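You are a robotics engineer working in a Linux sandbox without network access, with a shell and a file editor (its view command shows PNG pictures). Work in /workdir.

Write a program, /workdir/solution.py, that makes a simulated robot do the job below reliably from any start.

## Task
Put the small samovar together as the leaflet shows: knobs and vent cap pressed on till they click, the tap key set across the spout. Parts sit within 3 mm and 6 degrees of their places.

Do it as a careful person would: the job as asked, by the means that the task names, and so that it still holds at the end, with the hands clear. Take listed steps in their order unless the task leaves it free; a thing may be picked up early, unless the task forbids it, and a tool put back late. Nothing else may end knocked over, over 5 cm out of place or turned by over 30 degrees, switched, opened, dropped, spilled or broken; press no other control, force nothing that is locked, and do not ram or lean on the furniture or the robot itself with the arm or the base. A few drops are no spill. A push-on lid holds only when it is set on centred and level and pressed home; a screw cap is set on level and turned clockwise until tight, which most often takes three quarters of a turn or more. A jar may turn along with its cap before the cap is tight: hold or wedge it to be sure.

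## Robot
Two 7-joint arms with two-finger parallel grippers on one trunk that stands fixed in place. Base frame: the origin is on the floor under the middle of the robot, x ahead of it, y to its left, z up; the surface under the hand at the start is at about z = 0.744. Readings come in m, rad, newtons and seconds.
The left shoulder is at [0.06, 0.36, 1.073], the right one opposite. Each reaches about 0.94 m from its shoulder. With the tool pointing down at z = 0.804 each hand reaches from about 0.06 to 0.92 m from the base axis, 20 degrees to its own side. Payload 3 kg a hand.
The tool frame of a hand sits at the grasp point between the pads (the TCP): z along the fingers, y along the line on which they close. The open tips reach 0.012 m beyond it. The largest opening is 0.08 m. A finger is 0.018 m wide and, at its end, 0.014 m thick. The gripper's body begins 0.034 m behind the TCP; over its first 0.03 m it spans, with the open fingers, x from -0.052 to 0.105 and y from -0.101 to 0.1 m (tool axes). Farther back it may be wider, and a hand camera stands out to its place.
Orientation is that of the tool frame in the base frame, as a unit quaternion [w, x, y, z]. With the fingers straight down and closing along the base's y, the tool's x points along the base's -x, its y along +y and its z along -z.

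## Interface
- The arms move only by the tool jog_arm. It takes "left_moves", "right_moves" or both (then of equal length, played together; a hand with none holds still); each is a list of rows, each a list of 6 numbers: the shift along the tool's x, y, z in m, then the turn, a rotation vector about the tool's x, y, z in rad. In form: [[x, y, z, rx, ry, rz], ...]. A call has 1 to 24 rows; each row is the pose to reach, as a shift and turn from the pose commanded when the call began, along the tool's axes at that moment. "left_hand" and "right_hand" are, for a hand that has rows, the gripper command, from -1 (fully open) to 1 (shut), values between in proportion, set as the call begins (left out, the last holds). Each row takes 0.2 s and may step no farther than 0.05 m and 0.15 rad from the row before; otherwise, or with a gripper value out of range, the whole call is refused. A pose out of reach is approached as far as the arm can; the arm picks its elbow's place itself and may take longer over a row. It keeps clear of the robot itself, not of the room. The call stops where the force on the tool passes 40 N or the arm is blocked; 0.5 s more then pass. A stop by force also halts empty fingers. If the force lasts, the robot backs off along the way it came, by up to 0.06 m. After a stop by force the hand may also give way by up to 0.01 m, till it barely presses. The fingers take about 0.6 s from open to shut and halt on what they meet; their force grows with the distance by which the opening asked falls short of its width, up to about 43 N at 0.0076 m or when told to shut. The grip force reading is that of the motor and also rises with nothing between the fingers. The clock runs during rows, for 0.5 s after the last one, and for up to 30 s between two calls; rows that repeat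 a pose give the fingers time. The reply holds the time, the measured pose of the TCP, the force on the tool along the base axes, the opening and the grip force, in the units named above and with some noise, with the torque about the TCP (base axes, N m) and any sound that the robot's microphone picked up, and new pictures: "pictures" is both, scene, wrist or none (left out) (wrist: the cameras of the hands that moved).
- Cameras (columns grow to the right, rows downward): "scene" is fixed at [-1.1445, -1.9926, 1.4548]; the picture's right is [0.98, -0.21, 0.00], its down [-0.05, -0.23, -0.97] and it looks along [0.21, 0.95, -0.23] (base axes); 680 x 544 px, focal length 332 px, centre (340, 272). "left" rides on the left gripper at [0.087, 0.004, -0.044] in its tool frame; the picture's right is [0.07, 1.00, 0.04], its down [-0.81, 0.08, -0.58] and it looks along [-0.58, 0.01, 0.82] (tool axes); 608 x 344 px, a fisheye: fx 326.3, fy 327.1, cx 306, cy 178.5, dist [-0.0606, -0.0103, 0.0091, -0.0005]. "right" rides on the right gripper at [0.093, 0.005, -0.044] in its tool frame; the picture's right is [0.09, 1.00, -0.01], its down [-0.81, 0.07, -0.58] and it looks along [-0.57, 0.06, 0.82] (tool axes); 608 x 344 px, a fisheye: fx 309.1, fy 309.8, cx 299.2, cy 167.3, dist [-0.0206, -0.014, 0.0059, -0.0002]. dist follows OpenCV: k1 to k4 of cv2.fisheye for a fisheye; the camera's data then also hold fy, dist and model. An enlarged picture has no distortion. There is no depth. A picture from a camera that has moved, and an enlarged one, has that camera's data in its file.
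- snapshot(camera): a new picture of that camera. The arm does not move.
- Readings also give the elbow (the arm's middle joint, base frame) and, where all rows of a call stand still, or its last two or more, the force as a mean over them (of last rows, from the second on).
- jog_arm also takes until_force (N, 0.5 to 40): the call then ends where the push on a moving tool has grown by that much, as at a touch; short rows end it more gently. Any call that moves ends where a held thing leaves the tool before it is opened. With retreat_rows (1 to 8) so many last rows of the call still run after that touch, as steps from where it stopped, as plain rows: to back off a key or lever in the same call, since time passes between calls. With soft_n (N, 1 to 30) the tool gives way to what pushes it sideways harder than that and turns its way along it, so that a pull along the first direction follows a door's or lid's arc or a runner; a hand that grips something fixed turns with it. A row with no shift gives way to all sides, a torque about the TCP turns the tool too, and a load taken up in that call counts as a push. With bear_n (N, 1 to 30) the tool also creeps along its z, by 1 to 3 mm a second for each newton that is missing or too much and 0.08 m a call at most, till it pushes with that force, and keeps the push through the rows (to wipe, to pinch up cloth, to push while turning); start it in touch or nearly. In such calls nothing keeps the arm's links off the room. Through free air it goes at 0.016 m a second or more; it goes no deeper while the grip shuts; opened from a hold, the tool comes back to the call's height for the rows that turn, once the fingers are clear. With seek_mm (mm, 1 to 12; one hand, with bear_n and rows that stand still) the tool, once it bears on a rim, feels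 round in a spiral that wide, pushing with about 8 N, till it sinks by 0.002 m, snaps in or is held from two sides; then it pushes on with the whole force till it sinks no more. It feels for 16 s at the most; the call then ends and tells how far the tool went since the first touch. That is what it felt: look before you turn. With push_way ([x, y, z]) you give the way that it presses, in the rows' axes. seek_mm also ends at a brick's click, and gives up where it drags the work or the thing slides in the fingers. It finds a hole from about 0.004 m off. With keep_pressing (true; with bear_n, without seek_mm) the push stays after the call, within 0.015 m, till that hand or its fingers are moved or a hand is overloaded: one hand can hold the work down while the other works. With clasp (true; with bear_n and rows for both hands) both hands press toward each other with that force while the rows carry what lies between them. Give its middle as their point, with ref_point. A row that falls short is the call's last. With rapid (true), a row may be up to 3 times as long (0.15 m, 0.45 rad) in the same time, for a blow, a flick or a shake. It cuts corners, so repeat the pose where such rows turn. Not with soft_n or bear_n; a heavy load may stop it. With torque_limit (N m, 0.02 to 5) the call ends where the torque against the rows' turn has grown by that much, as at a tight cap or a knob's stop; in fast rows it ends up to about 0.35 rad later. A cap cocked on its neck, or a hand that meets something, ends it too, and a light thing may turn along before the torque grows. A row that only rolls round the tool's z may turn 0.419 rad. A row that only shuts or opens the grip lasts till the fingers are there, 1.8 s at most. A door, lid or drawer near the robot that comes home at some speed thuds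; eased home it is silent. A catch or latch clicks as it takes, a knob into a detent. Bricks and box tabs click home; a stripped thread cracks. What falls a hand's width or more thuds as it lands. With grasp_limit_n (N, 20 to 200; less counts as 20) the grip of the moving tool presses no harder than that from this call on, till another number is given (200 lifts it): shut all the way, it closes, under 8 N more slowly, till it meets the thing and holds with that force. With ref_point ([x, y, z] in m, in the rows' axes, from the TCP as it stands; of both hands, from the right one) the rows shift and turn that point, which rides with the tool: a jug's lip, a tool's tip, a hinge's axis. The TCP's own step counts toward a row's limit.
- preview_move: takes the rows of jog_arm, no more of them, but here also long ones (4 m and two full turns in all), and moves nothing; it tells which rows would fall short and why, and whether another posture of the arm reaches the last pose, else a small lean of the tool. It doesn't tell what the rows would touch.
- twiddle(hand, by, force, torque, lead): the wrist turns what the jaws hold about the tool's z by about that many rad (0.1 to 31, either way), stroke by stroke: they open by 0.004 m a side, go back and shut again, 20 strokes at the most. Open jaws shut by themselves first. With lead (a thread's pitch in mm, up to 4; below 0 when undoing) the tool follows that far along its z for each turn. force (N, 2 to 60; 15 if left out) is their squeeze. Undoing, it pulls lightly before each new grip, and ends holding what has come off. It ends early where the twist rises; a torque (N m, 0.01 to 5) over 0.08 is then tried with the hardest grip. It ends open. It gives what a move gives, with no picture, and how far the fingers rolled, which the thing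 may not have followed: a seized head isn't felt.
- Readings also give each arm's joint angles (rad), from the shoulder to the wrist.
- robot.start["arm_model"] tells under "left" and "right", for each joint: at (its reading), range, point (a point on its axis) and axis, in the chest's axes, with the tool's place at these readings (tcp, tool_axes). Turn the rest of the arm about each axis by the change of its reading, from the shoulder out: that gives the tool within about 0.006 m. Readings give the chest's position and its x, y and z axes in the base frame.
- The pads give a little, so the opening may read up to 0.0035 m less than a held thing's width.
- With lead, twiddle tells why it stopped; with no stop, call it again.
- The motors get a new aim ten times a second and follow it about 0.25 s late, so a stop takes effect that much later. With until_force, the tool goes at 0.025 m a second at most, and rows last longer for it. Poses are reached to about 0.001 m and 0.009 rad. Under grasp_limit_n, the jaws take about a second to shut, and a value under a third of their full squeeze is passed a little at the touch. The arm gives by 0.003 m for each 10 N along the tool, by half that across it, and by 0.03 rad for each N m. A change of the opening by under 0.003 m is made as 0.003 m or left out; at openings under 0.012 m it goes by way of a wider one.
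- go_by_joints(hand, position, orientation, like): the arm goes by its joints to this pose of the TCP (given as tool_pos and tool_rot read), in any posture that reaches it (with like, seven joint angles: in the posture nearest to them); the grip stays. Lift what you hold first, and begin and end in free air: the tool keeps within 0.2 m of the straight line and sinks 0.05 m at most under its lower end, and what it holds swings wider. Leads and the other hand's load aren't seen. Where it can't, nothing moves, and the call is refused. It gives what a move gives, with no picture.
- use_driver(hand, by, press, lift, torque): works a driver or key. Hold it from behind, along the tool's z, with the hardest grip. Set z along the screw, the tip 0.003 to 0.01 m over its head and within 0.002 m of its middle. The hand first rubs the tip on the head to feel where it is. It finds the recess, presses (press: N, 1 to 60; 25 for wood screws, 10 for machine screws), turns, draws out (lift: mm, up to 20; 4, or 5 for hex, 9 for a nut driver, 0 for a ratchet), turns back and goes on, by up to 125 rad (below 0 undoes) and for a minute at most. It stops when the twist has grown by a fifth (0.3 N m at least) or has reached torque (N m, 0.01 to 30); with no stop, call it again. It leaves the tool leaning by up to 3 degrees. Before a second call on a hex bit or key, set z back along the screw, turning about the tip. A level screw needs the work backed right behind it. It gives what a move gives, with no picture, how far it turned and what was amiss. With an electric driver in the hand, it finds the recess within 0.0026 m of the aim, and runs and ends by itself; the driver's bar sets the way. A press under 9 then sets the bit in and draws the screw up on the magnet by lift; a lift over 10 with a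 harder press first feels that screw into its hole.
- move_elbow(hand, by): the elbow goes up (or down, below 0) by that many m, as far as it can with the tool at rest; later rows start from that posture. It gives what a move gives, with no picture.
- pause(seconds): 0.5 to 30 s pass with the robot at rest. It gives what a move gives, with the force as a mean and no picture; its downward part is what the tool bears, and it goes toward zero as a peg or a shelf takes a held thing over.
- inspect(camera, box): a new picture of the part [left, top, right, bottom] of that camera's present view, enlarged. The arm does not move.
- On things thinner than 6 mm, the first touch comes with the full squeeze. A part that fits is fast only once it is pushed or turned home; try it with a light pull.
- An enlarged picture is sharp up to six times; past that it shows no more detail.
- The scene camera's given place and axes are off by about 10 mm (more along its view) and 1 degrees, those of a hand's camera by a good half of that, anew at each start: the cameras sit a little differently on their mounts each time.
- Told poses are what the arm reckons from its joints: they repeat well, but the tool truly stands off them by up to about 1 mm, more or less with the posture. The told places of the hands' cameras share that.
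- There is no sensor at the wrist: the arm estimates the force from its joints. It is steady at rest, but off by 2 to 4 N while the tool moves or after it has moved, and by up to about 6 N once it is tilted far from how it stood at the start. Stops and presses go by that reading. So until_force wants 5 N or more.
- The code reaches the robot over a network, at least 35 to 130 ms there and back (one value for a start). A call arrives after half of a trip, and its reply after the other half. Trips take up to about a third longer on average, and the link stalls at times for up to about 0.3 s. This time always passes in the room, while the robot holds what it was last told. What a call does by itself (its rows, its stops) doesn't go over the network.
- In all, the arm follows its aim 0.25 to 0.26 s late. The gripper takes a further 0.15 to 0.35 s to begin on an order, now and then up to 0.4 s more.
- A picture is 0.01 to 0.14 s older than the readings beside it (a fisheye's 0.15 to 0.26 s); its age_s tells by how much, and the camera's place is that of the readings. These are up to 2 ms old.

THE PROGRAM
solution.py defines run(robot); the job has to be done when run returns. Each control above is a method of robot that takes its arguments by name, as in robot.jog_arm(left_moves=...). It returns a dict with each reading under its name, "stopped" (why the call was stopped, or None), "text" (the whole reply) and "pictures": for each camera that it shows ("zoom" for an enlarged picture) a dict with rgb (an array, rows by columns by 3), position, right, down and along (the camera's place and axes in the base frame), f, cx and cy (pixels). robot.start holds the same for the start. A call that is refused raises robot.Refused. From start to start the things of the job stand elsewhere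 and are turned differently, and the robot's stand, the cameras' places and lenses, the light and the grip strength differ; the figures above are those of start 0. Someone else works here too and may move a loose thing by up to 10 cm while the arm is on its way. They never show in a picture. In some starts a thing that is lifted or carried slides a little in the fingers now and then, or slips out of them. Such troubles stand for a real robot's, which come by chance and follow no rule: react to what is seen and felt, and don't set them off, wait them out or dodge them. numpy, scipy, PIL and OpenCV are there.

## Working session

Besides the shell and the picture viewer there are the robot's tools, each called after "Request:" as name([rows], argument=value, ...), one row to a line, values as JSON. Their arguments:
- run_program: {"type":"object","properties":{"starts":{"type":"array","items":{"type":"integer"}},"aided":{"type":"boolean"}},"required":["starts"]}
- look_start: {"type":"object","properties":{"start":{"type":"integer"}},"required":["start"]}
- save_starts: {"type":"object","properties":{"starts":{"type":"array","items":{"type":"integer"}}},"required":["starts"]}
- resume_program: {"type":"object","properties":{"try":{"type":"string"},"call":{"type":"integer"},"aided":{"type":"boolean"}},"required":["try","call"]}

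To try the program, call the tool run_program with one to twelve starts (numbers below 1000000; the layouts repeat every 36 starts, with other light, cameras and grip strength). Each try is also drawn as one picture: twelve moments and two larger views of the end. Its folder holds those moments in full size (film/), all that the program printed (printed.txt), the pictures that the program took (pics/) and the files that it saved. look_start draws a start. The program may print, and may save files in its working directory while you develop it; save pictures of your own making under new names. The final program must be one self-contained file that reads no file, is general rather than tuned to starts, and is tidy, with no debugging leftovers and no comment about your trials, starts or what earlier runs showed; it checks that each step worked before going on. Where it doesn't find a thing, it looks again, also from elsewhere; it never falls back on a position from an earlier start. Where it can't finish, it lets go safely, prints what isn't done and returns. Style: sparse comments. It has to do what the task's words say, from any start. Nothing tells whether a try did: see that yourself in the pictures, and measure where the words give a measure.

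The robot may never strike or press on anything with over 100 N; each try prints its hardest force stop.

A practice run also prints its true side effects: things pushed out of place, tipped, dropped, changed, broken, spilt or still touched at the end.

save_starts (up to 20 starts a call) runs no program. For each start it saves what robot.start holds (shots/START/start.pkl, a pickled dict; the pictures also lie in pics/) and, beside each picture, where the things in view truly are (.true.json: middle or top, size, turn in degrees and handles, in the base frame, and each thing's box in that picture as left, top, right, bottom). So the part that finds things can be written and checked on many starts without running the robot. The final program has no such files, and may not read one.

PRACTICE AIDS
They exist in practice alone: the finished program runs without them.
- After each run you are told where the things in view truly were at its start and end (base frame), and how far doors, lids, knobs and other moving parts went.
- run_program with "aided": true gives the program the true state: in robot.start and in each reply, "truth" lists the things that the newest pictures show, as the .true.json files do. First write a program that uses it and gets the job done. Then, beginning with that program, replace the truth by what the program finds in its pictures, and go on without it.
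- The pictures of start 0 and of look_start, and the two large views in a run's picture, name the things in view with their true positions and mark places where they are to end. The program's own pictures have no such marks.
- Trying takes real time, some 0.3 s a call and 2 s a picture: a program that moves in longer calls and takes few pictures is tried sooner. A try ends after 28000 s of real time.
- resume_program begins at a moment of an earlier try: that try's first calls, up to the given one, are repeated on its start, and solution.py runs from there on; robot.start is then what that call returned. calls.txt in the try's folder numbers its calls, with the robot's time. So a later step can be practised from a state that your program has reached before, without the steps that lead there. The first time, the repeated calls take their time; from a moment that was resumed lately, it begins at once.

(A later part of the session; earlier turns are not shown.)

```bash
cd /workdir; cat src/h_room.py
```

```text
# ---------------------------------------------------------------- the room

Route = namedtuple("Route", "path swing end")
SWINGS = (0, 0.5, -0.5, 1.0, -1.0)
TOPSY = 115 * DEG
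# Directions to look from, in degrees off the line from the shoulder.
ANY_SIDE = (0, 40, -40, 80, -80, 120, -120)
SIDES = (20, -20), (100, 80, 120, 60), (-100, -80, -120, -60)


def standing(T):
    return abs(T[2, 2]) > np.cos(25 * DEG)


class Thing:
    """A part and where it is."""

    def __init__(self, name, shape, T, score=1.0):
        self.name, self.shape, self.T, self.score = name, shape, T, score
        self.seated, self.evidence = False, 0.0

    @property
    def sure(self):
        return self.score > (0.64 if self.name in DARK else 0.7)

    @property
    def middle(self):
        return carry(self.T, self.shape.middle)

    @property
    def spot(self):
        return np.r_[self.middle[:2], carry(self.T, self.shape.corners)[:, 2].min()]

    @property
    def cloud(self):
        return carry(self.T, self.shape.cloud)

    @property
    def opening(self):
        return self.size("width") + 10 * MM

    @property
    def tilt(self):
        return angle(self.T[:3, 2], UP)

    @property
    def roll(self):
        """How far a lying part is turned about its axis from having its y level."""
        return 0.0 if standing(self.T) else np.arctan2(self.T[2, 1], -self.T[2, 0])

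    def size(self, what):
        part = PARTS[self.name]
        if self.name == "key" and abs(np.sin(self.roll)) > 0.6:
            part = KEY_ON_EDGE
        elif self.tilt > TOPSY:
            part = UPENDED.get(self.name, part)
        return getattr(part, what) * MM * self.shape.scale


class Obstacles:
    """Points that the hand, its load and the arm must keep off."""

    def __init__(self, points, table):
        self.points, self.table, self.tree = points, table, cKDTree(points)

    def gap(self, X, limit):
        near = self.tree.query(X, distance_upper_bound=limit)[0]
        return np.minimum(np.minimum(near, limit), X[..., 2] - self.table)

    def hand_gap(self, T, opening, limit=20 * MM):
        centre, half = hand_boxes(opening)
        local = carry(inv(T), self.points)
        near = (local > (centre - half).min(0) - limit) & (local < (centre + half).max(0) + limit)
        gap = norm(np.maximum(np.abs(local[near.all(1), None] - centre) - half, 0)).min(initial=limit)
        return min(gap, 4 * (carry(T, hand_corners(opening))[..., 2].min() - self.table))

    def loaded_gap(self, T, opening, load, limit):
        gap = self.hand_gap(T, opening, limit)
        return gap if load is None else min(gap, self.gap(carry(T, load), limit).min())

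    def passable(self, path, opening, load, margin):
        """Whether a path keeps the margin, or nearly as much as its ends do."""
        ends = [(T, self.loaded_gap(T, opening, load, margin)) for T in (path[0], path[-1])]
        for T in path[1:-1]:
            needed = min(gap + 0.1 * apart(T, end)[0] for end, gap in ends)
            if self.loaded_gap(T, opening, load, margin) < 0.7 * min(needed, margin) - MM:
                return False
        return True

    def skim(self, path, opening, load, margin):
        """The heights that carry a load along a path just clear of what is under it."""
        outline = np.r_[load, hand_corners(opening).reshape(-1, 3)]
        heights = []
        for T in path:
            floor = self.table + margin - (outline @ T[2, :3]).min()
            z = floor + 0.26
            while z > floor:
                spare = self.loaded_gap(shifted(T, (z - T[2, 3]) * UP), opening, load, 0.08) - margin
                if spare < 3 * MM:
                    break
                z = max(floor, z - spare - 4 * MM)
            heights.append(z)
        heights[0], heights[-1] = path[0, 2, 3], path[-1, 2, 3]
        k = np.arange(len(path))
        return (heights - 50 * MM * np.maximum(np.abs(k[:, None] - k) - 0.7, 0)).max(1)


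def leaflet_points(cells, blocked, low):
    """The leaflet is a sheet that leans back from the straight front of a large blocked region."""
    far = cells[:, 0, 0] > 0.66
    x, y = cells[far, 0, 0][blocked[far].argmax(0)], cells[0, :, 1]
    inner = (x > 0.68) & (x < 1.0)
    if inner.sum() < 10:
        return np.zeros((0, 3))
    lines = [(slope, a - slope * b) for slope in np.arange(-0.6, 0.6, 0.02) for a, b in np.c_[x, y][inner][::4]]
    line = max(lines, key=lambda line: (np.abs(np.polyval(line, y) - x)[inner] < 6 * MM).sum())
    sill = (low & (np.abs(cells[..., 0] - np.polyval(line, y)) < 8 * MM)).any(0)
    sill = ndimage.binary_dilation(ndimage.binary_opening(sill, np.ones(12)), iterations=3)
    behind = np.where(sill, 0, x - np.polyval(line, y))
    stretches = ndimage.label(behind < 20 * MM)[0] * (behind > -20 * MM)
    y = y[stretches == 1 + np.bincount(stretches)[1:].argmax()]
    y = np.arange(y.min() - CELL, y.max() + 3 * CELL, 2 * CELL)
    foot = np.c_[np.polyval(line, y), y, 0 * y + cells[0, 0, 2]]
    back = 0.52 * unit(np.array([1, -line[0], 0]))
    levels = np.arange(0, 0.29, 0.01)
    return np.concatenate([foot + z * (UP + back) for z in levels]
                          + [foot[[0, -1]] + z * UP + d * back for z in levels for d in np.arange(z, 0.36, 0.02)])


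def thinned(path):
    kept = [path[0]]
    for T, after in zip(path[1:], path[2:]):
        bent = angle(T[:3, 3] - kept[-1][:3, 3], after[:3, 3] - T[:3, 3]) > 0.3
        if row_count(kept[-1], after) > 0.98 or (bent and apart(kept[-1], T)[0] > MM):
            kept.append(T)
    return kept[1:] + [path[-1]]


def stroke(*poses):
    return np.array([poses[0]] + [between(A, B, k / 5) for A, B in zip(poses, poses[1:]) for k in range(1, 6)])


class Room:
    """What stands on the table, how to look at it and how to get the arms round it."""

    def __init__(self, robot):
        self.arms = [Arm(robot, name) for name in ("left", "right")]
        self.table = TABLE_GUESS
        self.kit, self.body, self.things = None, None, []
        self.clutter = grid(*TABLE_AREA, 0.02, TABLE_GUESS + 0.28).reshape(-1, 3)
        self.spots = np.zeros((0, 3))
        self.spurned = []

    def obstacles(self, without=None):
        points = [self.clutter] + [thing.cloud for thing in self.things if thing is not without]
        if self.body:
            points.append(carry(self.body.T, self.kit["trim"].cloud))
        return Obstacles(np.concatenate(points), self.table)

    def on_table(self, T):
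        return T[2, 3] < self.table + 0.068

    def rise(self, thing, T):
        """How far a thing at T has to go up to be free."""
        return 22 * MM if self.on_table(T) else thing.size("travel") + HOVER

    def links_clear(self, arm, track, obstacles, slack):
        centres, radii = arm.chain.spheres(track)
        other = self.arms[arm is self.arms[0]]
        theirs, sizes = other.chain.spheres(other.posture[None])
        return ((obstacles.gap(centres, 0.12) > radii + 8 * MM * slack).all()
                and (norm(centres[:, :, None] - theirs[0]) > radii[:, None] + sizes + 0.03 * slack).all()
                and centres[:, :9, 0].min() > 0.14 + 0.02 * slack and centres[..., 0].max() < 0.99 - 0.02 * slack)

    def route(self, arm, start, q, poses, opening, obstacles, load=None, margin=20 * MM, low=False, slack=1):
        """A free way to the first of the poses, from which the arm can go straight on through the others."""
        top = max(start[2, 3], poses[0][2, 3])
        high = max(top + 0.02, self.table + 0.3)
        ways = [(0, 0), (top, 0), (top + 0.05, 0), (top, 0.6), (high, 0), (high, 0.6), (high + 0.07, 0),
                (high + 0.07, 0.5), (high + 0.07, -0.5), (high + 0.07, 1.2)]
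        if low:
            heights = obstacles.skim(arm.chain.paths(start, poses[0][None], 0)[0, CROSSING], opening, load, margin)
            ways[:0] = [(np.maximum(heights, self.table + z), 0) for z in (0, 0.08, 0.13)]
        paths = np.concatenate([arm.chain.paths(start, poses[0][None], *way) for way in ways])
        onward = np.tile(stroke(*poses), (len(ways), 1, 1, 1))
        out, back = paths[:, :-8], np.concatenate([paths[:, -9:], onward], 1)
        tracks, room = arm.chain.follow(q, out)
        good = room.min(1) > np.clip(room[:, 0] - 0.01, -0.3, 0.05 * slack)
        for swing in SWINGS if len(poses) > 1 else (0,):
            if not good.any():
                break
            chosen = np.flatnonzero(good)
            turned = np.array([arm.chain.swung(q, swing) if swing else q for q in tracks[chosen, -1]])
            for k, like, track, room in zip(chosen, turned, *arm.chain.follow(turned, back[chosen])):
                if room.min() > 0.05 * slack and self.links_clear(arm, track, obstacles, slack):
                    good[k] = (self.links_clear(arm, tracks[k], obstacles, slack)
                               and obstacles.passable(paths[k], opening, load, margin))
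                    if good[k]:
                        return Route(paths[k], like if swing else None, track[-1])
        return None

    def go(self, arm, *poses, margin=20 * MM, slacks=(1, 0), within=2.5 * MM):
        """Takes the hand to the first of the poses. False if there is no way."""
        shift, turn = apart(arm.goal, poses[0])
        if shift < 5 * MM and turn < DEG and len(poses) == 1:
            return True
        load = arm.load and carry(arm.hold, arm.load.shape.cloud)
        obstacles = self.obstacles(arm.load)
        for slack in slacks:
            route = self.route(arm, arm.goal, arm.q, poses, arm.width, obstacles, load, margin, bool(arm.load), slack)
            if route:
                break
        else:
            return False
        if route.swing is None:
            stop = arm.run(thinned(route.path))
        else:
            stop = (arm.run(thinned(route.path[:-8])) or arm.take_posture(arm.goal, route.swing)
                    or arm.run(thinned(route.path[-9:])))
        if stop or not arm.reach(poses[0], within):
            raise Lost(f"the {arm.name} arm was stopped on its way" if stop else f"the {arm.name} arm fell short")
        return True

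    def visit(self, arm, T, margin=20 * MM):
        """Takes an empty hand to a viewpoint. False if it doesn't get there."""
        try:
            return self.go(arm, T, margin=margin, slacks=(1,), within=20 * MM)
        except Lost:
            return False

    def park(self, arm, leeway=0.4):
        for back in (0, 0, 0.06):
            try:
                if self.go(arm, arm.home, slacks=(1, 0, -2), within=20 * MM):
                    break
            except Lost:
                pass
            rise = max(0, self.table + 0.36 - arm.goal[2, 3])
            arm.run([shifted(arm.goal, np.array([-back, 0, rise]))], until_force=15)
        if np.abs(arm.q - arm.posture).max() > leeway or apart(arm.pose, arm.home)[0] > 0.02:
            arm.take_posture(arm.home, arm.posture)

    def make_way(self, arm):
        self.park(self.arms[arm is self.arms[0]])

    def nearest_arms(self, X):
        return sorted(self.arms, key=lambda arm: norm(X - arm.chain.shoulder) + 0.3 * norm(X - arm.pose[:3, 3]))

    def overview(self, offset=0.0):
        """Whole pictures of the table from all sides."""
        views = []
        for arm in self.arms:
            self.make_way(arm)
            self.park(arm)
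            arm.open()
            for x, y, turn in ((0.38, 0.25, 0), (0.66, 0.12, -20), (0.68, 0.5, -90)):
                R = rot_z(arm.side * turn * DEG)
                if self.visit(arm, frame([x, arm.side * y, 1.15] + arm.side * offset * R[:, 1], R @ DOWN)):
                    views.append(arm.snapshot())
        return views

    def survey(self, views):
        """Maps what is in the way. Gives the cells that hold something not yet known."""
        cells, heights = relief(views, self.table)
        wide = ndimage.binary_opening(np.pad(heights > 0, 12, constant_values=True), np.ones((11, 11)))
        labels, _ = ndimage.label(wide[12:-12, 12:-12] & ~self.covered(cells))
        blocked = np.isin(labels, labels[(heights > 0.29) & (labels > 0)])
        rest = (heights > 0) | specks(cells + 8 * MM * UP, views)
        rest &= ~ndimage.binary_dilation(blocked, iterations=2) & ~self.covered(cells)
        top = cv2.convexHull(np.argwhere(heights.T == 0).astype(np.int32))
        top = cv2.fillConvexPoly(np.zeros(rest.shape, np.uint8), top, 1)
        rest &= ndimage.binary_erosion(top, iterations=5) & (cells[..., 0] < 0.98)
        self.clutter = np.concatenate([leaflet_points(cells, blocked, rest)] + [
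            cells[rest & (heights >= z)] + z * UP for z in np.arange(5, 70, 6) * MM])
        self.spots = cells[ndimage.distance_transform_edt(np.pad(~blocked, 1))[1:-1, 1:-1] * CELL > 0.09]
        return cells, rest

    def covered(self, cells):
        clouds = [thing.cloud for thing in self.things] + [carry(self.body.T, self.kit["trim"].cloud)]
        points = np.concatenate(clouds)
        low = np.concatenate([cloud[:, 2] < self.table + (0.02 if thing is self.body else 0.07)
                              for thing, cloud in zip(self.things + [self.body], clouds)])
        near = cKDTree(points[low, :2]).query(cells[..., :2], distance_upper_bound=0.01)[0] < 8 * MM
        return ndimage.binary_fill_holes(near)

    def measure_body(self, offset):
        """Finds the body, and by it the table's height, the parts' size and how the cameras sit.

        Gives the whole pictures of the table, or None if the pictures don't bear the result out.
        """
        for arm in self.arms:
            arm.camera.error = np.eye(4)
        overview = self.overview(offset)
        self.set_body(*find_body(overview))
        self.survey(overview)
        views = []
        for arm in self.arms[::-1]:
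            self.make_way(arm)
            for turn, elevation, distance in ((60, 30, 0.36), (40, 70, 0.25), (-50, 50, 0.24),
                                              (-15, 15, 0.24), (0, 50, 0.42)):
                for ease in (0, 0.25, 0.5, 0.75, 1):
                    azimuth = arm.bearing(self.body.middle) - arm.side * turn * (1 - ease) * DEG
                    pitch = (elevation + ease * (40 - elevation)) * DEG
                    stand = arm.sight(self.body.middle, azimuth, pitch, distance + 0.04 * ease)
                    if self.visit(arm, stand, 40 * MM):
                        views.append(arm.zoom(self.body.middle, 0.14))
                        break
        shape, T = self.body.shape, self.body.T
        sightings = [sighting(shape, T, view) for view in views]
        self.set_body(*calibrate(shape, T, views, (6, 4, 3, 2, 2), sightings))
        supports = [Trace(self.body.shape, self.body.T, view).support() for view in views]
        return overview if len(views) > 6 and np.sort(supports)[1] > 0.45 else None

    def set_body(self, T, scale):
        self.kit, self.table = make_kit(scale), T[2, 3]
        self.body = Thing("body", self.kit["body"], T)
        self.body.seated = True
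        self.things = [self.body]

    def riders(self, host):
        return [thing for thing in self.things[1:] if thing.seated and SEATS[thing.name][0] == host.name]

    def move(self, thing, T):
        """Notes a new pose for a thing and all that sits on it."""
        for rider in self.riders(thing):
            self.move(rider, T @ inv(thing.T) @ rider.T)
        thing.T = T

    def outline(self, host):
        """A thing's shape together with what has clicked onto it, and those parts."""
        riders = [thing for thing in self.riders(host) if thing.name in CLICKS]
        lathes = [Lathe(thing.shape.lathes[0].a / MM, carry(inv(host.T), thing.T[:3, 3]) / host.shape.scale / MM)
                  for thing in riders]
        return Shape(host.shape.lathes + lathes, host.shape.scale, host.shape.pinned), riders

    def follow_body(self, overview=()):
        """Measures anew where the body stands and how its lid is turned. False if it isn't seen there."""
        body = self.body
        if overview and (on_bare(body.cloud, overview) > 0.02 or tap_support(body.shape, body.T, overview) < 0.3):
            guesses = [body.T @ spun(a * DEG) for a in range(0, 360, 6)]
            for radius in (0.22, 0.04):
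                T = locate(body.shape, guesses, overview, radius, (200, 200) + ON_TABLE[2:])[0]
                guesses = [T @ inv(guesses[0]) @ guess for guess in guesses]
            self.move(body, tap_first(body.shape, T, overview))
            self.survey(overview)
        view = self.peer(body.middle, 0.14, 0.36, body)
        if view is None:
            return False
        guesses = [body.T @ spun(a * DEG) for a in range(-20, 21, 4)]
        T, support = locate(body.shape, guesses, [view], 35 * MM, ON_TABLE, others=self.around(body.middle, 0.1, body))
        if support < 0.5:
            return False
        self.move(body, T)
        for lid in set(self.named("lid")) & set(self.riders(body)):
            shape, riders = self.outline(lid)
            others = self.around(lid.middle, 0.1, lid, *riders)
            self.move(lid, turn_by_pins(shape, lid.T, view, others, 40))
        return True

    def peer(self, X, radius, distance, thing=None, turns=ANY_SIDE):
        """An enlarged picture of the ball round X from where nothing else hides it, or None."""
        obstacles = self.obstacles()
        others = [other.cloud for other in self.things if not (thing and other.seated)]
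        blinds = cKDTree(np.concatenate(others + [self.clutter[norm(self.clutter - X) > radius], [X - UP]]))

        def in_sight(eye):
            return blinds.query(np.linspace(X + 25 * MM * unit(eye - X), eye, 80))[0].min() > 12 * MM

        for arm in self.arms:
            view = arm.view_from(arm.pose)
            ray = X - view.eye
            if (0 in turns and view.inside(view.project(X), 0.8 * radius / view.pixel_size(X))
                    and angle(ray, view.T[:3, 2]) < 20 * DEG and angle(ray, -UP) < 55 * DEG
                    and norm(ray) < 1.4 * distance and in_sight(view.eye)):
                return arm.zoom(X, radius)
        for elevation, arm, turn in itertools.product((50, 35, 70), self.nearest_arms(X), turns):
            T = arm.sight(X, arm.bearing(X) - arm.side * turn * DEG, elevation * DEG, distance)
            if (in_sight(arm.view_from(T).eye) and obstacles.hand_gap(T, WIDEST) >= 20 * MM
                    and arm.room_at(T[None])[0] > 0.15):
                self.make_way(arm)
                if self.visit(arm, T):
                    arm.open()
                    return arm.zoom(X, radius)
        return None

    def wanted(self):
        """The parts that aren't surely found."""
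        return [name for name in PARTS if sum(thing.sure for thing in self.named(name)) < STEPS.count(name)]

    def take_stock(self, overview, variant=0):
        """Looks closely at whatever the whole pictures show on the table; in the later variants from the sides."""
        turns = SIDES[variant] + ANY_SIDE[1:] if variant else ANY_SIDE
        self.things = [thing for thing in self.things
                       if thing.seated or (thing.sure and on_bare(thing.cloud, overview) < 0.04)]
        cells, unknown = self.survey(overview)
        closeups = []
        while unknown.any() and self.wanted():
            depth = ndimage.gaussian_filter(ndimage.distance_transform_edt(unknown), 1) * unknown
            spot, size = cells.reshape(-1, 3)[depth.argmax()], depth.max() * CELL
            if size < 1.5 * MM:
                break
            view = next((view for X, view in closeups if norm(X - spot) < 32 * MM), None)
            if view is None:
                view = self.peer(spot + 20 * MM * UP, 55 * MM + size / 2, 0.3, turns=turns)
                closeups += [(spot, view)] if view else []
            thing = view and self.identify(self.wanted(), spot, view, overview, thorough=variant > 0)
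            if thing:
                self.add(thing)
                unknown &= ~self.covered(cells)
            unknown &= norm(cells - spot) > max(size, 10 * MM) + CELL
        self.survey(overview)

    def add(self, thing):
        self.things.append(thing)
        same = self.named(thing.name)
        if len(same) > STEPS.count(thing.name):
            self.things.remove(min(same, key=lambda other: other.score + other.seated))

    def named(self, name):
        return [thing for thing in self.things if thing.name == name]

    def around(self, X, radius, *without):
        """The shapes and poses of the things that may hide a place."""
        return [(thing.shape, thing.T) for thing in self.things
                if thing not in without and norm(thing.middle - X) < radius + thing.shape.radius]

    def identify(self, names, spot, view, overview=(), radius=18 * MM, without=None, thorough=True):
        """The part that stands or lies near this spot of a level surface, or None."""
        others = self.around(spot, 0.05, without)

        def fitted(name, rests, doubt, tries, least):
            shape = self.kit[name]
            guesses = [shape.lying(spot, yaw * DEG, tilt * DEG, roll * DEG) for tilt, roll in rests
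                       for yaw in range(0, 360, 15 if tilt % 180 or name == "key" else 360)]
            if all(on_bare(carry(T, shape.cloud[::9]), overview) > 0.5 for T in guesses):
                return None
            T, support = locate(shape, guesses, [view], radius, doubt, others=others, tries=tries)
            thing = Thing(name, shape, T, support - 2 * on_bare(carry(T, shape.cloud), overview))
            thing.evidence = (thing.score - 0.5) * Trace(shape, T, view, others).length
            taken = any(norm(other.middle - thing.middle) < 15 * MM for other in self.things if other is not without)
            return thing if thing.score > least and not taken and coloured_like(thing, view) else None

        found = [fitted(name, [rest], ON_TABLE, 3, 0.58) for name in names for rest in RESTS[name]]
        if thorough and len(names) < 3 and not any(thing and thing.sure for thing in found):
            for name in names:
                rests = itertools.product(range(15, 180, 15), range(0, 180, 30 if name == "key" else 180))
                found.append(fitted(name, rests, PROPPED, 12, 0.66))
        return max(filter(None, found), key=lambda thing: (thing.sure, thing.evidence), default=None)


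def coloured_like(thing, view):
    """Whether the pixels within a thing are dark or not, as that part is."""
    away = ndimage.distance_transform_edt(view.silhouette(thing.shape, thing.T) == 0) * view.pixel_size(thing.middle)
    light = view.rgb.max(2)
    inside, round_it = light[away == 0], light[(away > 0) & (away < 3.5 * MM)]
    if min(len(inside), len(round_it)) < 50:
        return False
    if thing.name in DARK:
        return np.percentile(inside, 70) < 0.82 * np.percentile(round_it, 30)
    return np.percentile(inside, 70) > 0.4 * np.median(round_it)
```

```bash
cd /workdir; cat src/a_head.py src/c_kit.py src/f_kin.py src/g_arm.py; cat tools/t10.py
```

```text
"""Assembles the small samovar with two arms, guided by the hand cameras and by touch."""
import contextlib
import copy
import itertools
from collections import namedtuple
from functools import lru_cache

import cv2
import numpy as np
from numpy.linalg import inv
from scipy import ndimage
from scipy.optimize import least_squares
from scipy.spatial import cKDTree
from scipy.spatial.transform import Rotation

MM = 1e-3
DEG = np.pi / 180
UP = np.array([0.0, 0.0, 1.0])
DOWN = np.diag([-1.0, 1.0, -1.0])
STRAIGHT_ELBOW = 0.62
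WIDEST = 80 * MM
TABLE_GUESS = 0.74
TABLE_AREA = (0.2, 1.08), (-0.66, 0.66)
WORK_AREA = (0.38, 0.88), (-0.5, 0.5)
CELL = 4 * MM
ON_TABLE = (20, 20, 0.01, 0.01, 0.01, 20)
PROPPED = (20, 20, 4, 25, 25, 25)


class Failed(Exception):
    """A step could not be done."""


class Lost(Failed):
    """Something is not where it was."""


# ---------------------------------------------------------------- geometry

def rot(v):
    return cv2.Rodrigues(np.asarray(v, float))[0]


def rot_x(a):
    return rot([a, 0, 0])


def rot_y(a):
    return rot([0, a, 0])


def rot_z(a):
    return rot([0, 0, a])


def rotvec(R):
    return Rotation.from_matrix(R).as_rotvec()


def frame(p=(0, 0, 0), R=None):
    T = np.eye(4)
    T[:3, 3] = p
    if R is not None:
        T[:3, :3] = R
    return T


def spun(a):
    return frame(R=rot_z(a))


def carry(T, X):
    return np.asarray(X, float) @ T[:3, :3].T + T[:3, 3]


def shifted(T, d):
    return frame(T[:3, 3] + d, T[:3, :3])


def norm(v):
    return np.linalg.norm(v, axis=-1)


def unit(v):
    return v / (norm(v)[..., None] + 1e-12)


def wrap(a):
    return (a + np.pi) % (2 * np.pi) - np.pi


def heading(v):
    return np.arctan2(v[1], v[0])


def angle(a, b):
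    return np.arccos(np.clip(unit(a) @ unit(b), -1, 1))


def turn_onto(a, b):
    """The least rotation that takes direction a to direction b."""
    return rot(unit(np.cross(a, b)) * angle(a, b))


def between(A, B, t):
    w = rotvec(A[:3, :3].T @ B[:3, :3])
    return frame(A[:3, 3] + t * (B[:3, 3] - A[:3, 3]), A[:3, :3] @ rot(t * w))


def apart(A, B):
    return norm(A[:3, 3] - B[:3, 3]), norm(rotvec(A[:3, :3].T @ B[:3, :3]))


def grid(xs, ys, step, z):
    x, y = np.meshgrid(np.arange(*xs, step), np.arange(*ys, step), indexing="ij")
    return np.stack([x, y, np.full_like(x, z)], -1)


class Shape:
    """A part made of lathes, with its origin in the middle of its foot and z along its axis."""

    def __init__(self, lathes, scale, pinned=False):
        self.lathes, self.scale, self.pinned = lathes, scale, pinned
        self.rings = [lathe.rings() * scale for lathe in lathes]
        self.corners = np.concatenate(self.rings).reshape(-1, 3)
        self.height = self.corners[:, 2].max()
        self.middle = np.array([0, 0, self.height / 2])
        self.radius = norm(self.corners - self.middle).max()
        self.cloud = scale * np.concatenate([lathe.surface(7 * MM) for lathe in lathes])

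    def edges(self, eye, step):
        found = [lathe.edges(eye / self.scale, step / self.scale) for lathe in self.lathes]
        X, tangents, outline = map(np.concatenate, zip(*found))
        return X * self.scale, tangents, outline

    def hides(self, X, eye):
        hidden = np.zeros(len(X), bool)
        for lathe in self.lathes:
            hidden[~hidden] = lathe.hides(X[~hidden] / self.scale, eye / self.scale)
        return hidden

    def lying(self, spot, yaw, tilt, roll=0.0):
        """The pose with its middle over a spot on a level surface."""
        R = rot_z(yaw) @ rot_y(tilt) @ rot_z(roll)
        return frame(spot - np.r_[(R @ self.middle)[:2], (self.corners @ R[2]).min()], R)


# In mm: the height of the grip and of the lowest fingertip over the part's foot, the width there and
# how far the part slides onto its seat.
Part = namedtuple("Part", "grip floor width travel")
PARTS = {
    "key": Part(33, 22, 32.8, 22),
    "basket": Part(57, 51.7, 33.9, 50),
    "lid": Part(22, 15.5, 44.0, 47),
    "knob": Part(11, 2.5, 17.9, 9),
    "cap": Part(7, 2.5, 16.9, 8),
    "damper": Part(18, 13, 13.0, 7),
    "crown": Part(55, 44, 57.9, 63),
}
KEY_ON_EDGE = Part(40, 29, 5, 22)
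UPENDED = {
    "basket": Part(12, -50, 26.6, 0),
    "knob": Part(11, -50, 17.9, 0),
    "cap": Part(6, -50, 16.9, 0),
    "damper": Part(8, -50, 33.9, 0),
    "crown": Part(9, -50, 51.6, 0),
}
# The tilts and rolls at which a part can rest, in degrees.
RESTS = {
    "key": [(0, 0), (80.5, 12), (80.5, -12), (99.5, 15), (99.5, -15), (72.4, 90)],
    "basket": [(0, 0), (85.5, 0), (180, 0)],
    "lid": [(0, 0)],
    "knob": [(90, 0), (0, 0), (180, 0)],
    "cap": [(0, 0), (90, 0), (180, 0)],
    "damper": [(0, 0), (141, 0), (180, 0)],
    "crown": [(0, 0), (86.2, 0), (180, 0)],
}
STEPS = ("key", "basket", "lid", "knob", "knob", "cap", "damper", "crown")
KEYED = {"key": 2, "lid": 1}
CLICKS = ("knob", "cap")
DARK = ("knob", "basket")
# What each part goes on, and where its foot then is in that one's frame, in mm.
SEATS = {
    "key": ("body", [(118, 0, 76)]),
    "basket": ("body", [(0, 0, 168.1)]),
    "lid": ("body", [(0, 0, 172.1)]),
    "knob": ("lid", [(0, 47, 13), (0, -47, 13)]),
    "cap": ("lid", [(47, 0, 13)]),
    "damper": ("basket", [(0, 0, 55)]),
    "crown": ("lid", [(0, 0, 13)]),
}


def make_kit(scale):
    """The parts' shapes. The body's x points along the spout, the lid's toward the vent."""
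    level = rot_y(np.pi / 2)
    pin = [(0, 13), (2.72, 13), (2.72, 20), (1.8, 22), (0, 22)]
    kit = {
        "body": [
            Lathe([(0, 50), (33, 50), (61, 66.3), (70.2, 79.1), (75.9, 104.4), (75.9, 144.9),
                   (73.2, 160.5), (70.4, 165.7), (63.3, 171.8), (64, 178.1), (63, 178.1),
                   (62, 171.8), (72, 154), (72, 103), (51, 61), (17, 53), (17, 217),
                   (16.5, 218.1), (15.7, 218.1), (15.7, 61), (0, 61)], crease=55),
            Lathe([(0, 66), (6.1, 66), (10.5, 72), (10.5, 95), (11.5, 98), (7.15, 98),
                   (6.15, 97), (6.15, 72), (0, 72)], (118, 0, 0), crease=40),
            rod(5.3, 50, (0, 102, 152), level), rod(5.3, 50, (0, -102, 152), level),
            rod(5.8, 44, (88, 0, 82), level)],
        "key": [
            Lathe([(0, 0), (4, 0), (5.48, 2), (5.48, 22), (8.96, 22), (8.96, 25), (4, 28),
                   (0, 28)], crease=40),
            hoop(6.4, 2.5, (0, 7.5, 36)), hoop(6.4, 2.5, (0, -7.5, 36)), hoop(6.4, 2.5, (0, 0, 46))],
        "basket": [
            Lathe([(0, 0), (11.5, 0), (13.3, 3), (13.3, 50), (16.96, 50), (16.96, 62), (13.95, 62),
                   (12.2, 60), (12.2, 2), (0, 2)])],
        "lid": [
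            Lathe([(19, 11), (56, 7), (57.5, 0), (58.5, 0), (59.7, 1.5), (59.7, 6), (66, 6), (66, 9),
                   (57.8, 13), (22, 13), (22, 28), (21, 29), (18, 29), (18, 12)]),
            Lathe(pin, (0, 47, 0)), Lathe(pin, (0, -47, 0)),
            Lathe([(0, 13), (4.47, 13), (4.47, 19), (3.3, 21), (0, 21)], (47, 0, 0))],
        "knob": [
            Lathe([(0, 10), (3.35, 10), (3.35, 1), (4.35, 0), (6.96, 0), (6.96, 4), (8.93, 7),
                   (8.93, 18), (5.96, 22), (0, 22)], crease=40)],
        "cap": [
            Lathe([(0, 9), (5.1, 9), (5.1, 1), (6.1, 0), (8.46, 0), (8.46, 12), (5.5, 14.5), (0, 15)],
                  crease=40)],
        "damper": [
            Lathe([(0, 0), (11.1, 0), (12.3, 1.5), (12.3, 7), (16.96, 7), (16.96, 9), (6.5, 12),
                   (6.5, 22), (4, 25), (0, 25)], crease=45)],
        "crown": [
            Lathe([(23.3, 0), (25.8, 0), (25.8, 13), (24.5, 15), (24.5, 39), (28.95, 47.5),
                   (28.95, 62), (27.9, 62), (27.9, 47.5), (23.3, 39.3)], crease=45)],
    }
    kit["trim"] = ([rod(38, 34, (0, 0, 33)), rod(8, 30, (140, 0, 80), level), rod(10, 42, (146, 0, 62))]
                   + [rod(7, 110, (0, y, 7), level) for y in range(-48, 49, 16)]
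                   + [rod(7, 46, (x, 88 * y, 134), rot_x(-y * 38 * DEG)) for x in (-20, 20) for y in (-1, 1)])
    return {name: Shape(lathes, scale, name == "lid") for name, lathes in kit.items()}


# ---------------------------------------------------------------- arms

CROSSING = slice(8, 31)


class Chain:
    """An arm's kinematics, for many postures at once."""

    def __init__(self, model, chest):
        self.points = carry(chest, model["point"])
        self.axes = unit(np.array(model["axis"])) @ chest[:3, :3].T
        self.tool = chest @ frame(model["tcp"], rot(rotvec(np.array(model["tool_axes"]).T)))
        self.zero = np.array(model["at"])
        self.low, self.high = np.array(model["range"]).T
        self.shoulder = self.points[0]
        self.side = np.sign(self.shoulder[1])
        self.skews = [np.cross(np.eye(3), axis) for axis in self.axes]

    def forward(self, q):
        """Tool poses, and the joints' points and axes."""
        R, p = np.tile(np.eye(3), (len(q), 1, 1)), np.zeros((len(q), 3))
        P, A = np.empty((2, len(q), 7, 3))
        for j, K in enumerate(self.skews):
            P[:, j], A[:, j] = R @ self.points[j] + p, R @ self.axes[j]
            t = (q[:, j] - self.zero[j])[:, None, None]
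            R = R @ (np.eye(3) + np.sin(t) * K + (1 - np.cos(t)) * (K @ K))
            p = P[:, j] - R @ self.points[j]
        T = np.tile(np.eye(4), (len(q), 1, 1))
        T[:, :3, :3], T[:, :3, 3] = R, p
        return T @ self.tool, P, A

    def follow(self, q, paths):
        """The joint angles along each path of poses, and how much room they keep (rad)."""
        q = np.array(np.broadcast_to(q, (len(paths), 7)))
        track, room = [], []
        for goal in paths.swapaxes(0, 1):
            before = q
            for _ in range(3):
                T, P, A = self.forward(q)
                E = goal[:, :3, :3] @ T[:, :3, :3].swapaxes(1, 2)
                twist = (E - E.swapaxes(1, 2))[:, [2, 0, 1], [1, 2, 0]] / 2
                miss = np.c_[goal[:, :3, 3] - T[:, :3, 3], twist]
                J = np.concatenate([np.cross(A, T[:, None, :3, 3] - P), A], 2)
                step = J @ np.linalg.solve(J.swapaxes(1, 2) @ J + 1e-5 * np.eye(6), miss[..., None])
                q = q + np.clip(step[..., 0], -0.4, 0.4)
            limits = np.minimum(q - self.low, self.high - q).min(1)
            lost = (norm(miss) > 0.004) | (np.abs(q - before).max(1) > 0.7)
            room.append(np.where(lost, -1, np.minimum(limits, q[:, 3] - STRAIGHT_ELBOW)))
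            track.append(q)
        return np.stack(track, 1), np.stack(room, 1)

    def swung(self, q, by):
        """The posture with the same tool pose and the elbow swung round the line to the wrist."""
        T = self.forward(q[None])[0]
        for _ in range(8):
            _, P, A = (x[0] for x in self.forward(q[None]))
            free = np.linalg.svd(np.c_[np.cross(A, T[0, :3, 3] - P), A].T)[2][-1]
            round_line = np.cross(unit(P[5] - P[0]), P[3] - P[0])
            rate = free[:3] @ np.cross(A[:3], P[3] - P[:3]) @ round_line / (round_line @ round_line)
            q = self.follow(q + free * np.clip(by / 8 / rate, -0.4, 0.4), T[None])[0][0, 0]
        return q

    def spheres(self, q):
        """Centres and radii of spheres that cover the links."""
        T, P, A = self.forward(q)
        wrist, elbow, bulge = P[:, 5], P[:, 3], -self.side * A[:, 5]
        back = A[:, 4] * np.sign(((elbow - wrist) * A[:, 4]).sum(1))[:, None]
        balls = [(T[:, :3, 3] - d * T[:, :3, 2], 0.047) for d in (0.135, 0.16, 0.19, 0.22, 0.245)]
        balls += [(wrist + d * bulge, 0.057) for d in (-0.01, 0.025, 0.055, 0.08)]
        balls += [((wrist + balls[3][0]) / 2, 0.05)]
        balls += [(wrist + d * back + 0.08 * bulge, 0.038) for d in (0.06, 0.1, 0.14)]
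        balls += [(wrist + 0.18 * back + 0.04 * bulge, 0.055)]
        balls += [(wrist + d * back, 0.062) for d in (0.22, 0.27, 0.32)]
        balls += [(elbow + d * A[:, 3], 0.07) for d in (-0.05, 0.05)]
        balls += [(elbow + t * (P[:, 0] - elbow), 0.1) for t in (0.4, 0.7, 1)]
        return np.stack([c for c, _ in balls], 1), np.array([r for _, r in balls])

    def stance(self, T):
        """Poses as position, lean and a heading that doesn't wrap within the wrist's range."""
        z = T[..., :3, 2]
        lean = unit(np.cross(-UP, z)) * np.arccos(np.clip(-z[..., 2:], -1, 1))
        x = Rotation.from_rotvec(-lean).apply(-T[..., :3, 0])
        middle = heading((T[..., :3, 3] - 0.2 * z - self.shoulder).T) - self.side * np.pi / 4
        turn = middle + wrap(heading(x.T) - middle)
        return np.concatenate([T[..., :3, 3], lean, turn[..., None]], -1)

    def paths(self, start, goals, height, draw_in=0.0):
        """Paths that rise, cross over at a height (or one for each step) and come down."""
        b = self.stance(goals)
        a = np.broadcast_to(self.stance(start), b.shape)
        tops = []
        for end, z in zip((a, b), np.atleast_1d(height)[[0, -1]]):
            top = end.copy()
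            top[:, 2] = np.maximum(top[:, 2], z)
            inward = unit(self.shoulder[:2] - top[:, :2])
            top[:, :2] += inward * draw_in * (top[:, 2:3] - end[:, 2:3])
            tops.append(top)
        s = np.concatenate([np.linspace(a, tops[0], 8, endpoint=False, axis=1),
                            np.linspace(tops[0], tops[1], 22, endpoint=False, axis=1),
                            np.linspace(tops[1], b, 9, axis=1)], 1)
        if np.ndim(height):
            s[:, CROSSING, 2] = height
        flat = s.reshape(-1, 7)
        T = np.tile(np.eye(4), (len(flat), 1, 1))
        turned = Rotation.from_rotvec(flat[:, 3:6]) * Rotation.from_rotvec(flat[:, 6:] * UP)
        T[:, :3, :3], T[:, :3, 3] = turned.as_matrix() @ DOWN, flat[:, :3]
        return T.reshape(len(b), -1, 4, 4)


def hand_boxes(opening):
    """Boxes that cover the hand, margins included, as (centre, half size) in the tool frame."""
    y = opening / MM / 2
    fingers = [(-9.5, 9.5, y, y + 15, -7, 10.5), (-7.5, 7.5, y, y + 15, -7, 12.5),
               (-11, 11, y + 4, y + 22, -20, -6), (-12, 12, y + 10, y + 28, -34, -18)]
    boxes = fingers + [(a, b, -d, -c, e, f) for a, b, c, d, e, f in fingers] + [
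        (-20, 20, -106, 106, -60, -32.5), (-25, 25, -107, 107, -140, -45),
        (-36, 36, -95, 95, -140, -75), (-55, -25, -20, 20, -90, -44),
        (68, 112, -20, 20, -90, -42), (25, 75, -10, 10, -105, -66)]
    boxes = np.array(boxes).reshape(-1, 3, 2) * MM
    return boxes.mean(2), (boxes[..., 1] - boxes[..., 0]) / 2


def hand_corners(opening):
    centre, half = hand_boxes(opening)
    signs = np.array([(a, b, c) for a in (-1, 1) for b in (-1, 1) for c in (-1, 1)])
    return centre[:, None] + half[:, None] * signs


FINGERTIPS = hand_corners(0)[:2].reshape(-1, 3)


class Fingers:
    """The fingers, as something that hides a held part from the camera."""

    def __init__(self, opening):
        self.centre, self.half = (boxes[:8] for boxes in hand_boxes(opening))

    def hides(self, X, eye):
        ray = (eye - X)[:, None] + 1e-12
        a, b = ((self.centre + s * self.half - X[:, None]) / ray for s in (-1, 1))
        return (np.maximum(a, b).min(2) > np.minimum(a, b).max(2).clip(0)).any(1)


def row_count(A, B):
    """How many rows a straight move takes at a safe speed."""
    shift, turn = apart(A, B)
    if min(A[2, 3], B[2, 3]) > TABLE_GUESS + 0.34:
        return max(shift / (45 * MM), turn / 0.14)
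    return max(shift / (24 * MM), (A[2, 3] - B[2, 3]) / (12 * MM), turn / 0.09)


class Arm:
    """One arm with its gripper and camera."""

    def __init__(self, robot, name):
        self.robot, self.name = robot, name
        start = robot.start
        chest = frame(start["chest position"], np.array(start["chest axes"]).T)
        self.chain = Chain(start["arm_model"][name], chest)
        self.side = self.chain.side
        self.home = frame([0.33, 0.56 * self.side, 1.12], DOWN)
        self.clicked = False
        self.read(start)
        self.goal = frame(self.pose[:3, 3], self.chain.tool[:3, :3])
        self.opening = self.width
        self.camera = Camera()
        self.lens = View(start["pictures"][name], self.camera)
        self.mount = inv(self.goal) @ self.lens.told
        q = self.q * [0, 1, 0, 1, 0, 1, 1]
        q[0] = self.bearing(self.home[:3, 3]) * self.chain.axes[0, 2]
        path = self.chain.paths(self.chain.forward(q[None])[0][0], self.home[None], 0)
        self.posture = self.chain.follow(q, path)[0][0, -1]
        self.load, self.hold, self.origin = None, None, None
        self.held_width, self.free_opening = 0, 0

    def read(self, reply):
        w, x, y, z = reply[f"{self.name}_tool_rot"]
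        self.pose = frame(reply[f"{self.name}_tool_pos"], Rotation.from_quat([x, y, z, w]).as_matrix())
        self.q = np.array(reply[f"{self.name}_joint angles"])
        self.width = reply[f"{self.name}_grip_width"]
        self.force = np.array(reply[f"{self.name}_force"])
        self.squeeze = reply[f"{self.name}_gripper_force"]
        self.clicked |= any(line.startswith("heard") and ("snap" in line or "click" in line)
                            for line in reply["text"].splitlines())
        self.still = False

    def run(self, poses, step=45 * MM, strained=False, **options):
        """Goes through the poses, slowly where it is among the things. Gives the reason if it was stopped."""
        rows = []
        for A, B in zip([self.goal] + list(poses), poses):
            n = int(max(apart(A, B)[0] / step, row_count(A, B))) + 1
            rows += [between(A, B, (k + 1) / n) for k in range(n)]
        for batch in (rows[k:k + 24] for k in range(0, len(rows), 24)):
            steps = [inv(self.goal) @ T for T in batch]
            options[f"{self.name}_moves"] = [np.r_[T[:3, 3], rotvec(T[:3, :3])].tolist() for T in steps]
            reply = self.robot.jog_arm(**options)
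            self.read(reply)
            self.goal = batch[-1]
            shift, turn = apart(self.goal, self.pose)
            if reply["stopped"] or (not strained and (shift > 1.5 * MM or turn > DEG)):
                self.goal = frame(self.pose[:3, 3], (self.pose if turn > DEG else self.goal)[:3, :3])
            if reply["stopped"]:
                return reply["stopped"]
        return None

    def reach(self, T, within=1.2 * MM):
        """Takes out what error a move to T has left."""
        for _ in range(3):
            if within < apart(self.pose, T)[0] < 20 * MM:
                self.run([frame(self.goal[:3, 3] + T[:3, 3] - self.pose[:3, 3], T[:3, :3])])
        shift, turn = apart(self.pose, T)
        return shift < max(within, 3 * MM) and turn < 2 * DEG

    def take_posture(self, T, q):
        x, y, z, w = Rotation.from_matrix(T[:3, :3]).as_quat().tolist()
        try:
            reply = self.robot.go_by_joints(hand=self.name, position=T[:3, 3].tolist(),
                                            orientation=[w, x, y, z], like=q.tolist())
        except self.robot.Refused as refusal:
            return str(refusal)
        self.read(reply)
        self.goal = self.pose if reply["stopped"] else T
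        return reply["stopped"]

    def room_at(self, poses):
        """How far from their limits the joints would be at each pose (rad)."""
        room = self.chain.follow(self.posture, self.chain.paths(self.home, poses, 0)[:, CROSSING])[1]
        return np.where(room.min(1) > -1, room[:, -1], -1)

    def grip(self, opening, **options):
        self.opening = float(np.clip(opening, 0, WIDEST))
        options[f"{self.name}_hand"] = 1 - 2 * self.opening / WIDEST
        for _ in range(3):
            if not self.run([self.goal] * 2, strained=True, **options):
                break

    def open(self):
        if self.opening < WIDEST:
            self.grip(WIDEST)

    def rest(self):
        if not self.still:
            self.read(self.robot.pause(seconds=0.5))
            self.still = True

    def view_from(self, T):
        """The camera's geometry with the tool at T."""
        view = copy.copy(self.lens)
        view.told = T @ self.mount
        return view

    def snapshot(self):
        self.rest()
        return View(self.robot.snapshot(camera=self.name)["pictures"][self.name], self.camera)

    def zoom(self, X, radius):
        """An enlarged picture of the ball round X."""
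        self.rest()
        view = self.view_from(self.pose)
        side = int(np.clip(2 * radius / view.pixel_size(X), 56, view.size.min()))
        corner = np.clip(view.project(X) - side / 2, 0, view.size - side).astype(int).tolist()
        reply = self.robot.inspect(camera=self.name, box=corner + [c + side for c in corner])
        return View(reply["pictures"]["zoom"], self.camera)

    def sight(self, X, azimuth, elevation, distance):
        """The tool pose from which the camera looks at X."""
        mount = self.mount @ self.camera.error
        R = rot_z(azimuth) @ rot_y(elevation - np.arcsin(mount[2, 2])) @ DOWN
        return frame(X - R @ carry(mount, [0, 0, distance]), R)

    def bearing(self, X):
        return heading(X - self.chain.shoulder)


from lib import *
def tow(j,loose,seats,out):
    t0=time.time();w=plan_tow(j,loose,seats)
    if not w: out.append('NOTOW %s %.0fs'%(loose[0].name,time.time()-t0));return False
    spots=j.spots
    for t in w.blockers:
        j.spots=spots[cKDTree(np.array(w.path+w.poses)[:,:2,3]).query(spots[:,:2])[0]>0.17]
        p=plan_step(j,[t],())[1];j.spots=spots
        if not p: out.append('NOCLEAR');return False
        t.T=p.goal
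    out.append('TOW(%s) %s lean %.0f %s %.0f blk %s %.0fs'%(loose[0].name,w.arm.name[0],angle(w.poses[0][:3,2],-UP)/DEG,(w.path[-1]-j.body.T)[:2,3].round(2),heading((inv(j.body.T)@w.path[-1])[:,0])/DEG,[t.name for t in w.blockers],time.time()-t0))
    j.clutter=j.clutter[norm((j.clutter-j.body.T[:3,3])[:,:2])>0.1];j.move(j.body,w.path[-1]);return True
for f in sys.argv[1:]:
    j=loadjob(f'/workdir/runs/{f}/state.pkl' if '_' in f else f'/workdir/tools/states/{f}/state.pkl');out=[];t0=time.time()
    if '_' not in f:j.survey(survey(int(f),cams={a.name:a.camera for a in j.arms}))
    for t in j.things[1:]:
        alone=copy.copy(j);alone.things=[j.body,t]
        if not plan_step(alone,[t],())[1]:tow(j,[t],(),out)
    for name in STEPS:
        for k in range(7):
            loose=[t for t in j.named(name) if not t.seated]
            if not loose:out.append(name+' MISSING');break
            t,p=plan_step(j,loose,j.seats(name))
            if not p:
                t2,p=plan_clearing(j,loose)
                if p:t=t2;out.append('CLEAR '+t.name)
            if not p and tow(j,loose,j.seats(name),out):continue
            if not p:out.append(name+' NOPLAN %s'%t.middle[:2]);t.T=j.seats(name)[0];t.seated=True;break
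            det=j.on_table(p.goal)
            out.append('%s%s %s%.0f'%(name[:2],'-ROUGH' if p.rough else '-det' if det else '',p.arm.name[0],p.cost))
            t.T=p.goal
            if not det:t.seated=True;break
        else:out.append('LOOP');t.T=j.seats(name)[0];t.seated=True
    print(f,'%.0fs'%(time.time()-t0),'; '.join(out),flush=True)
```

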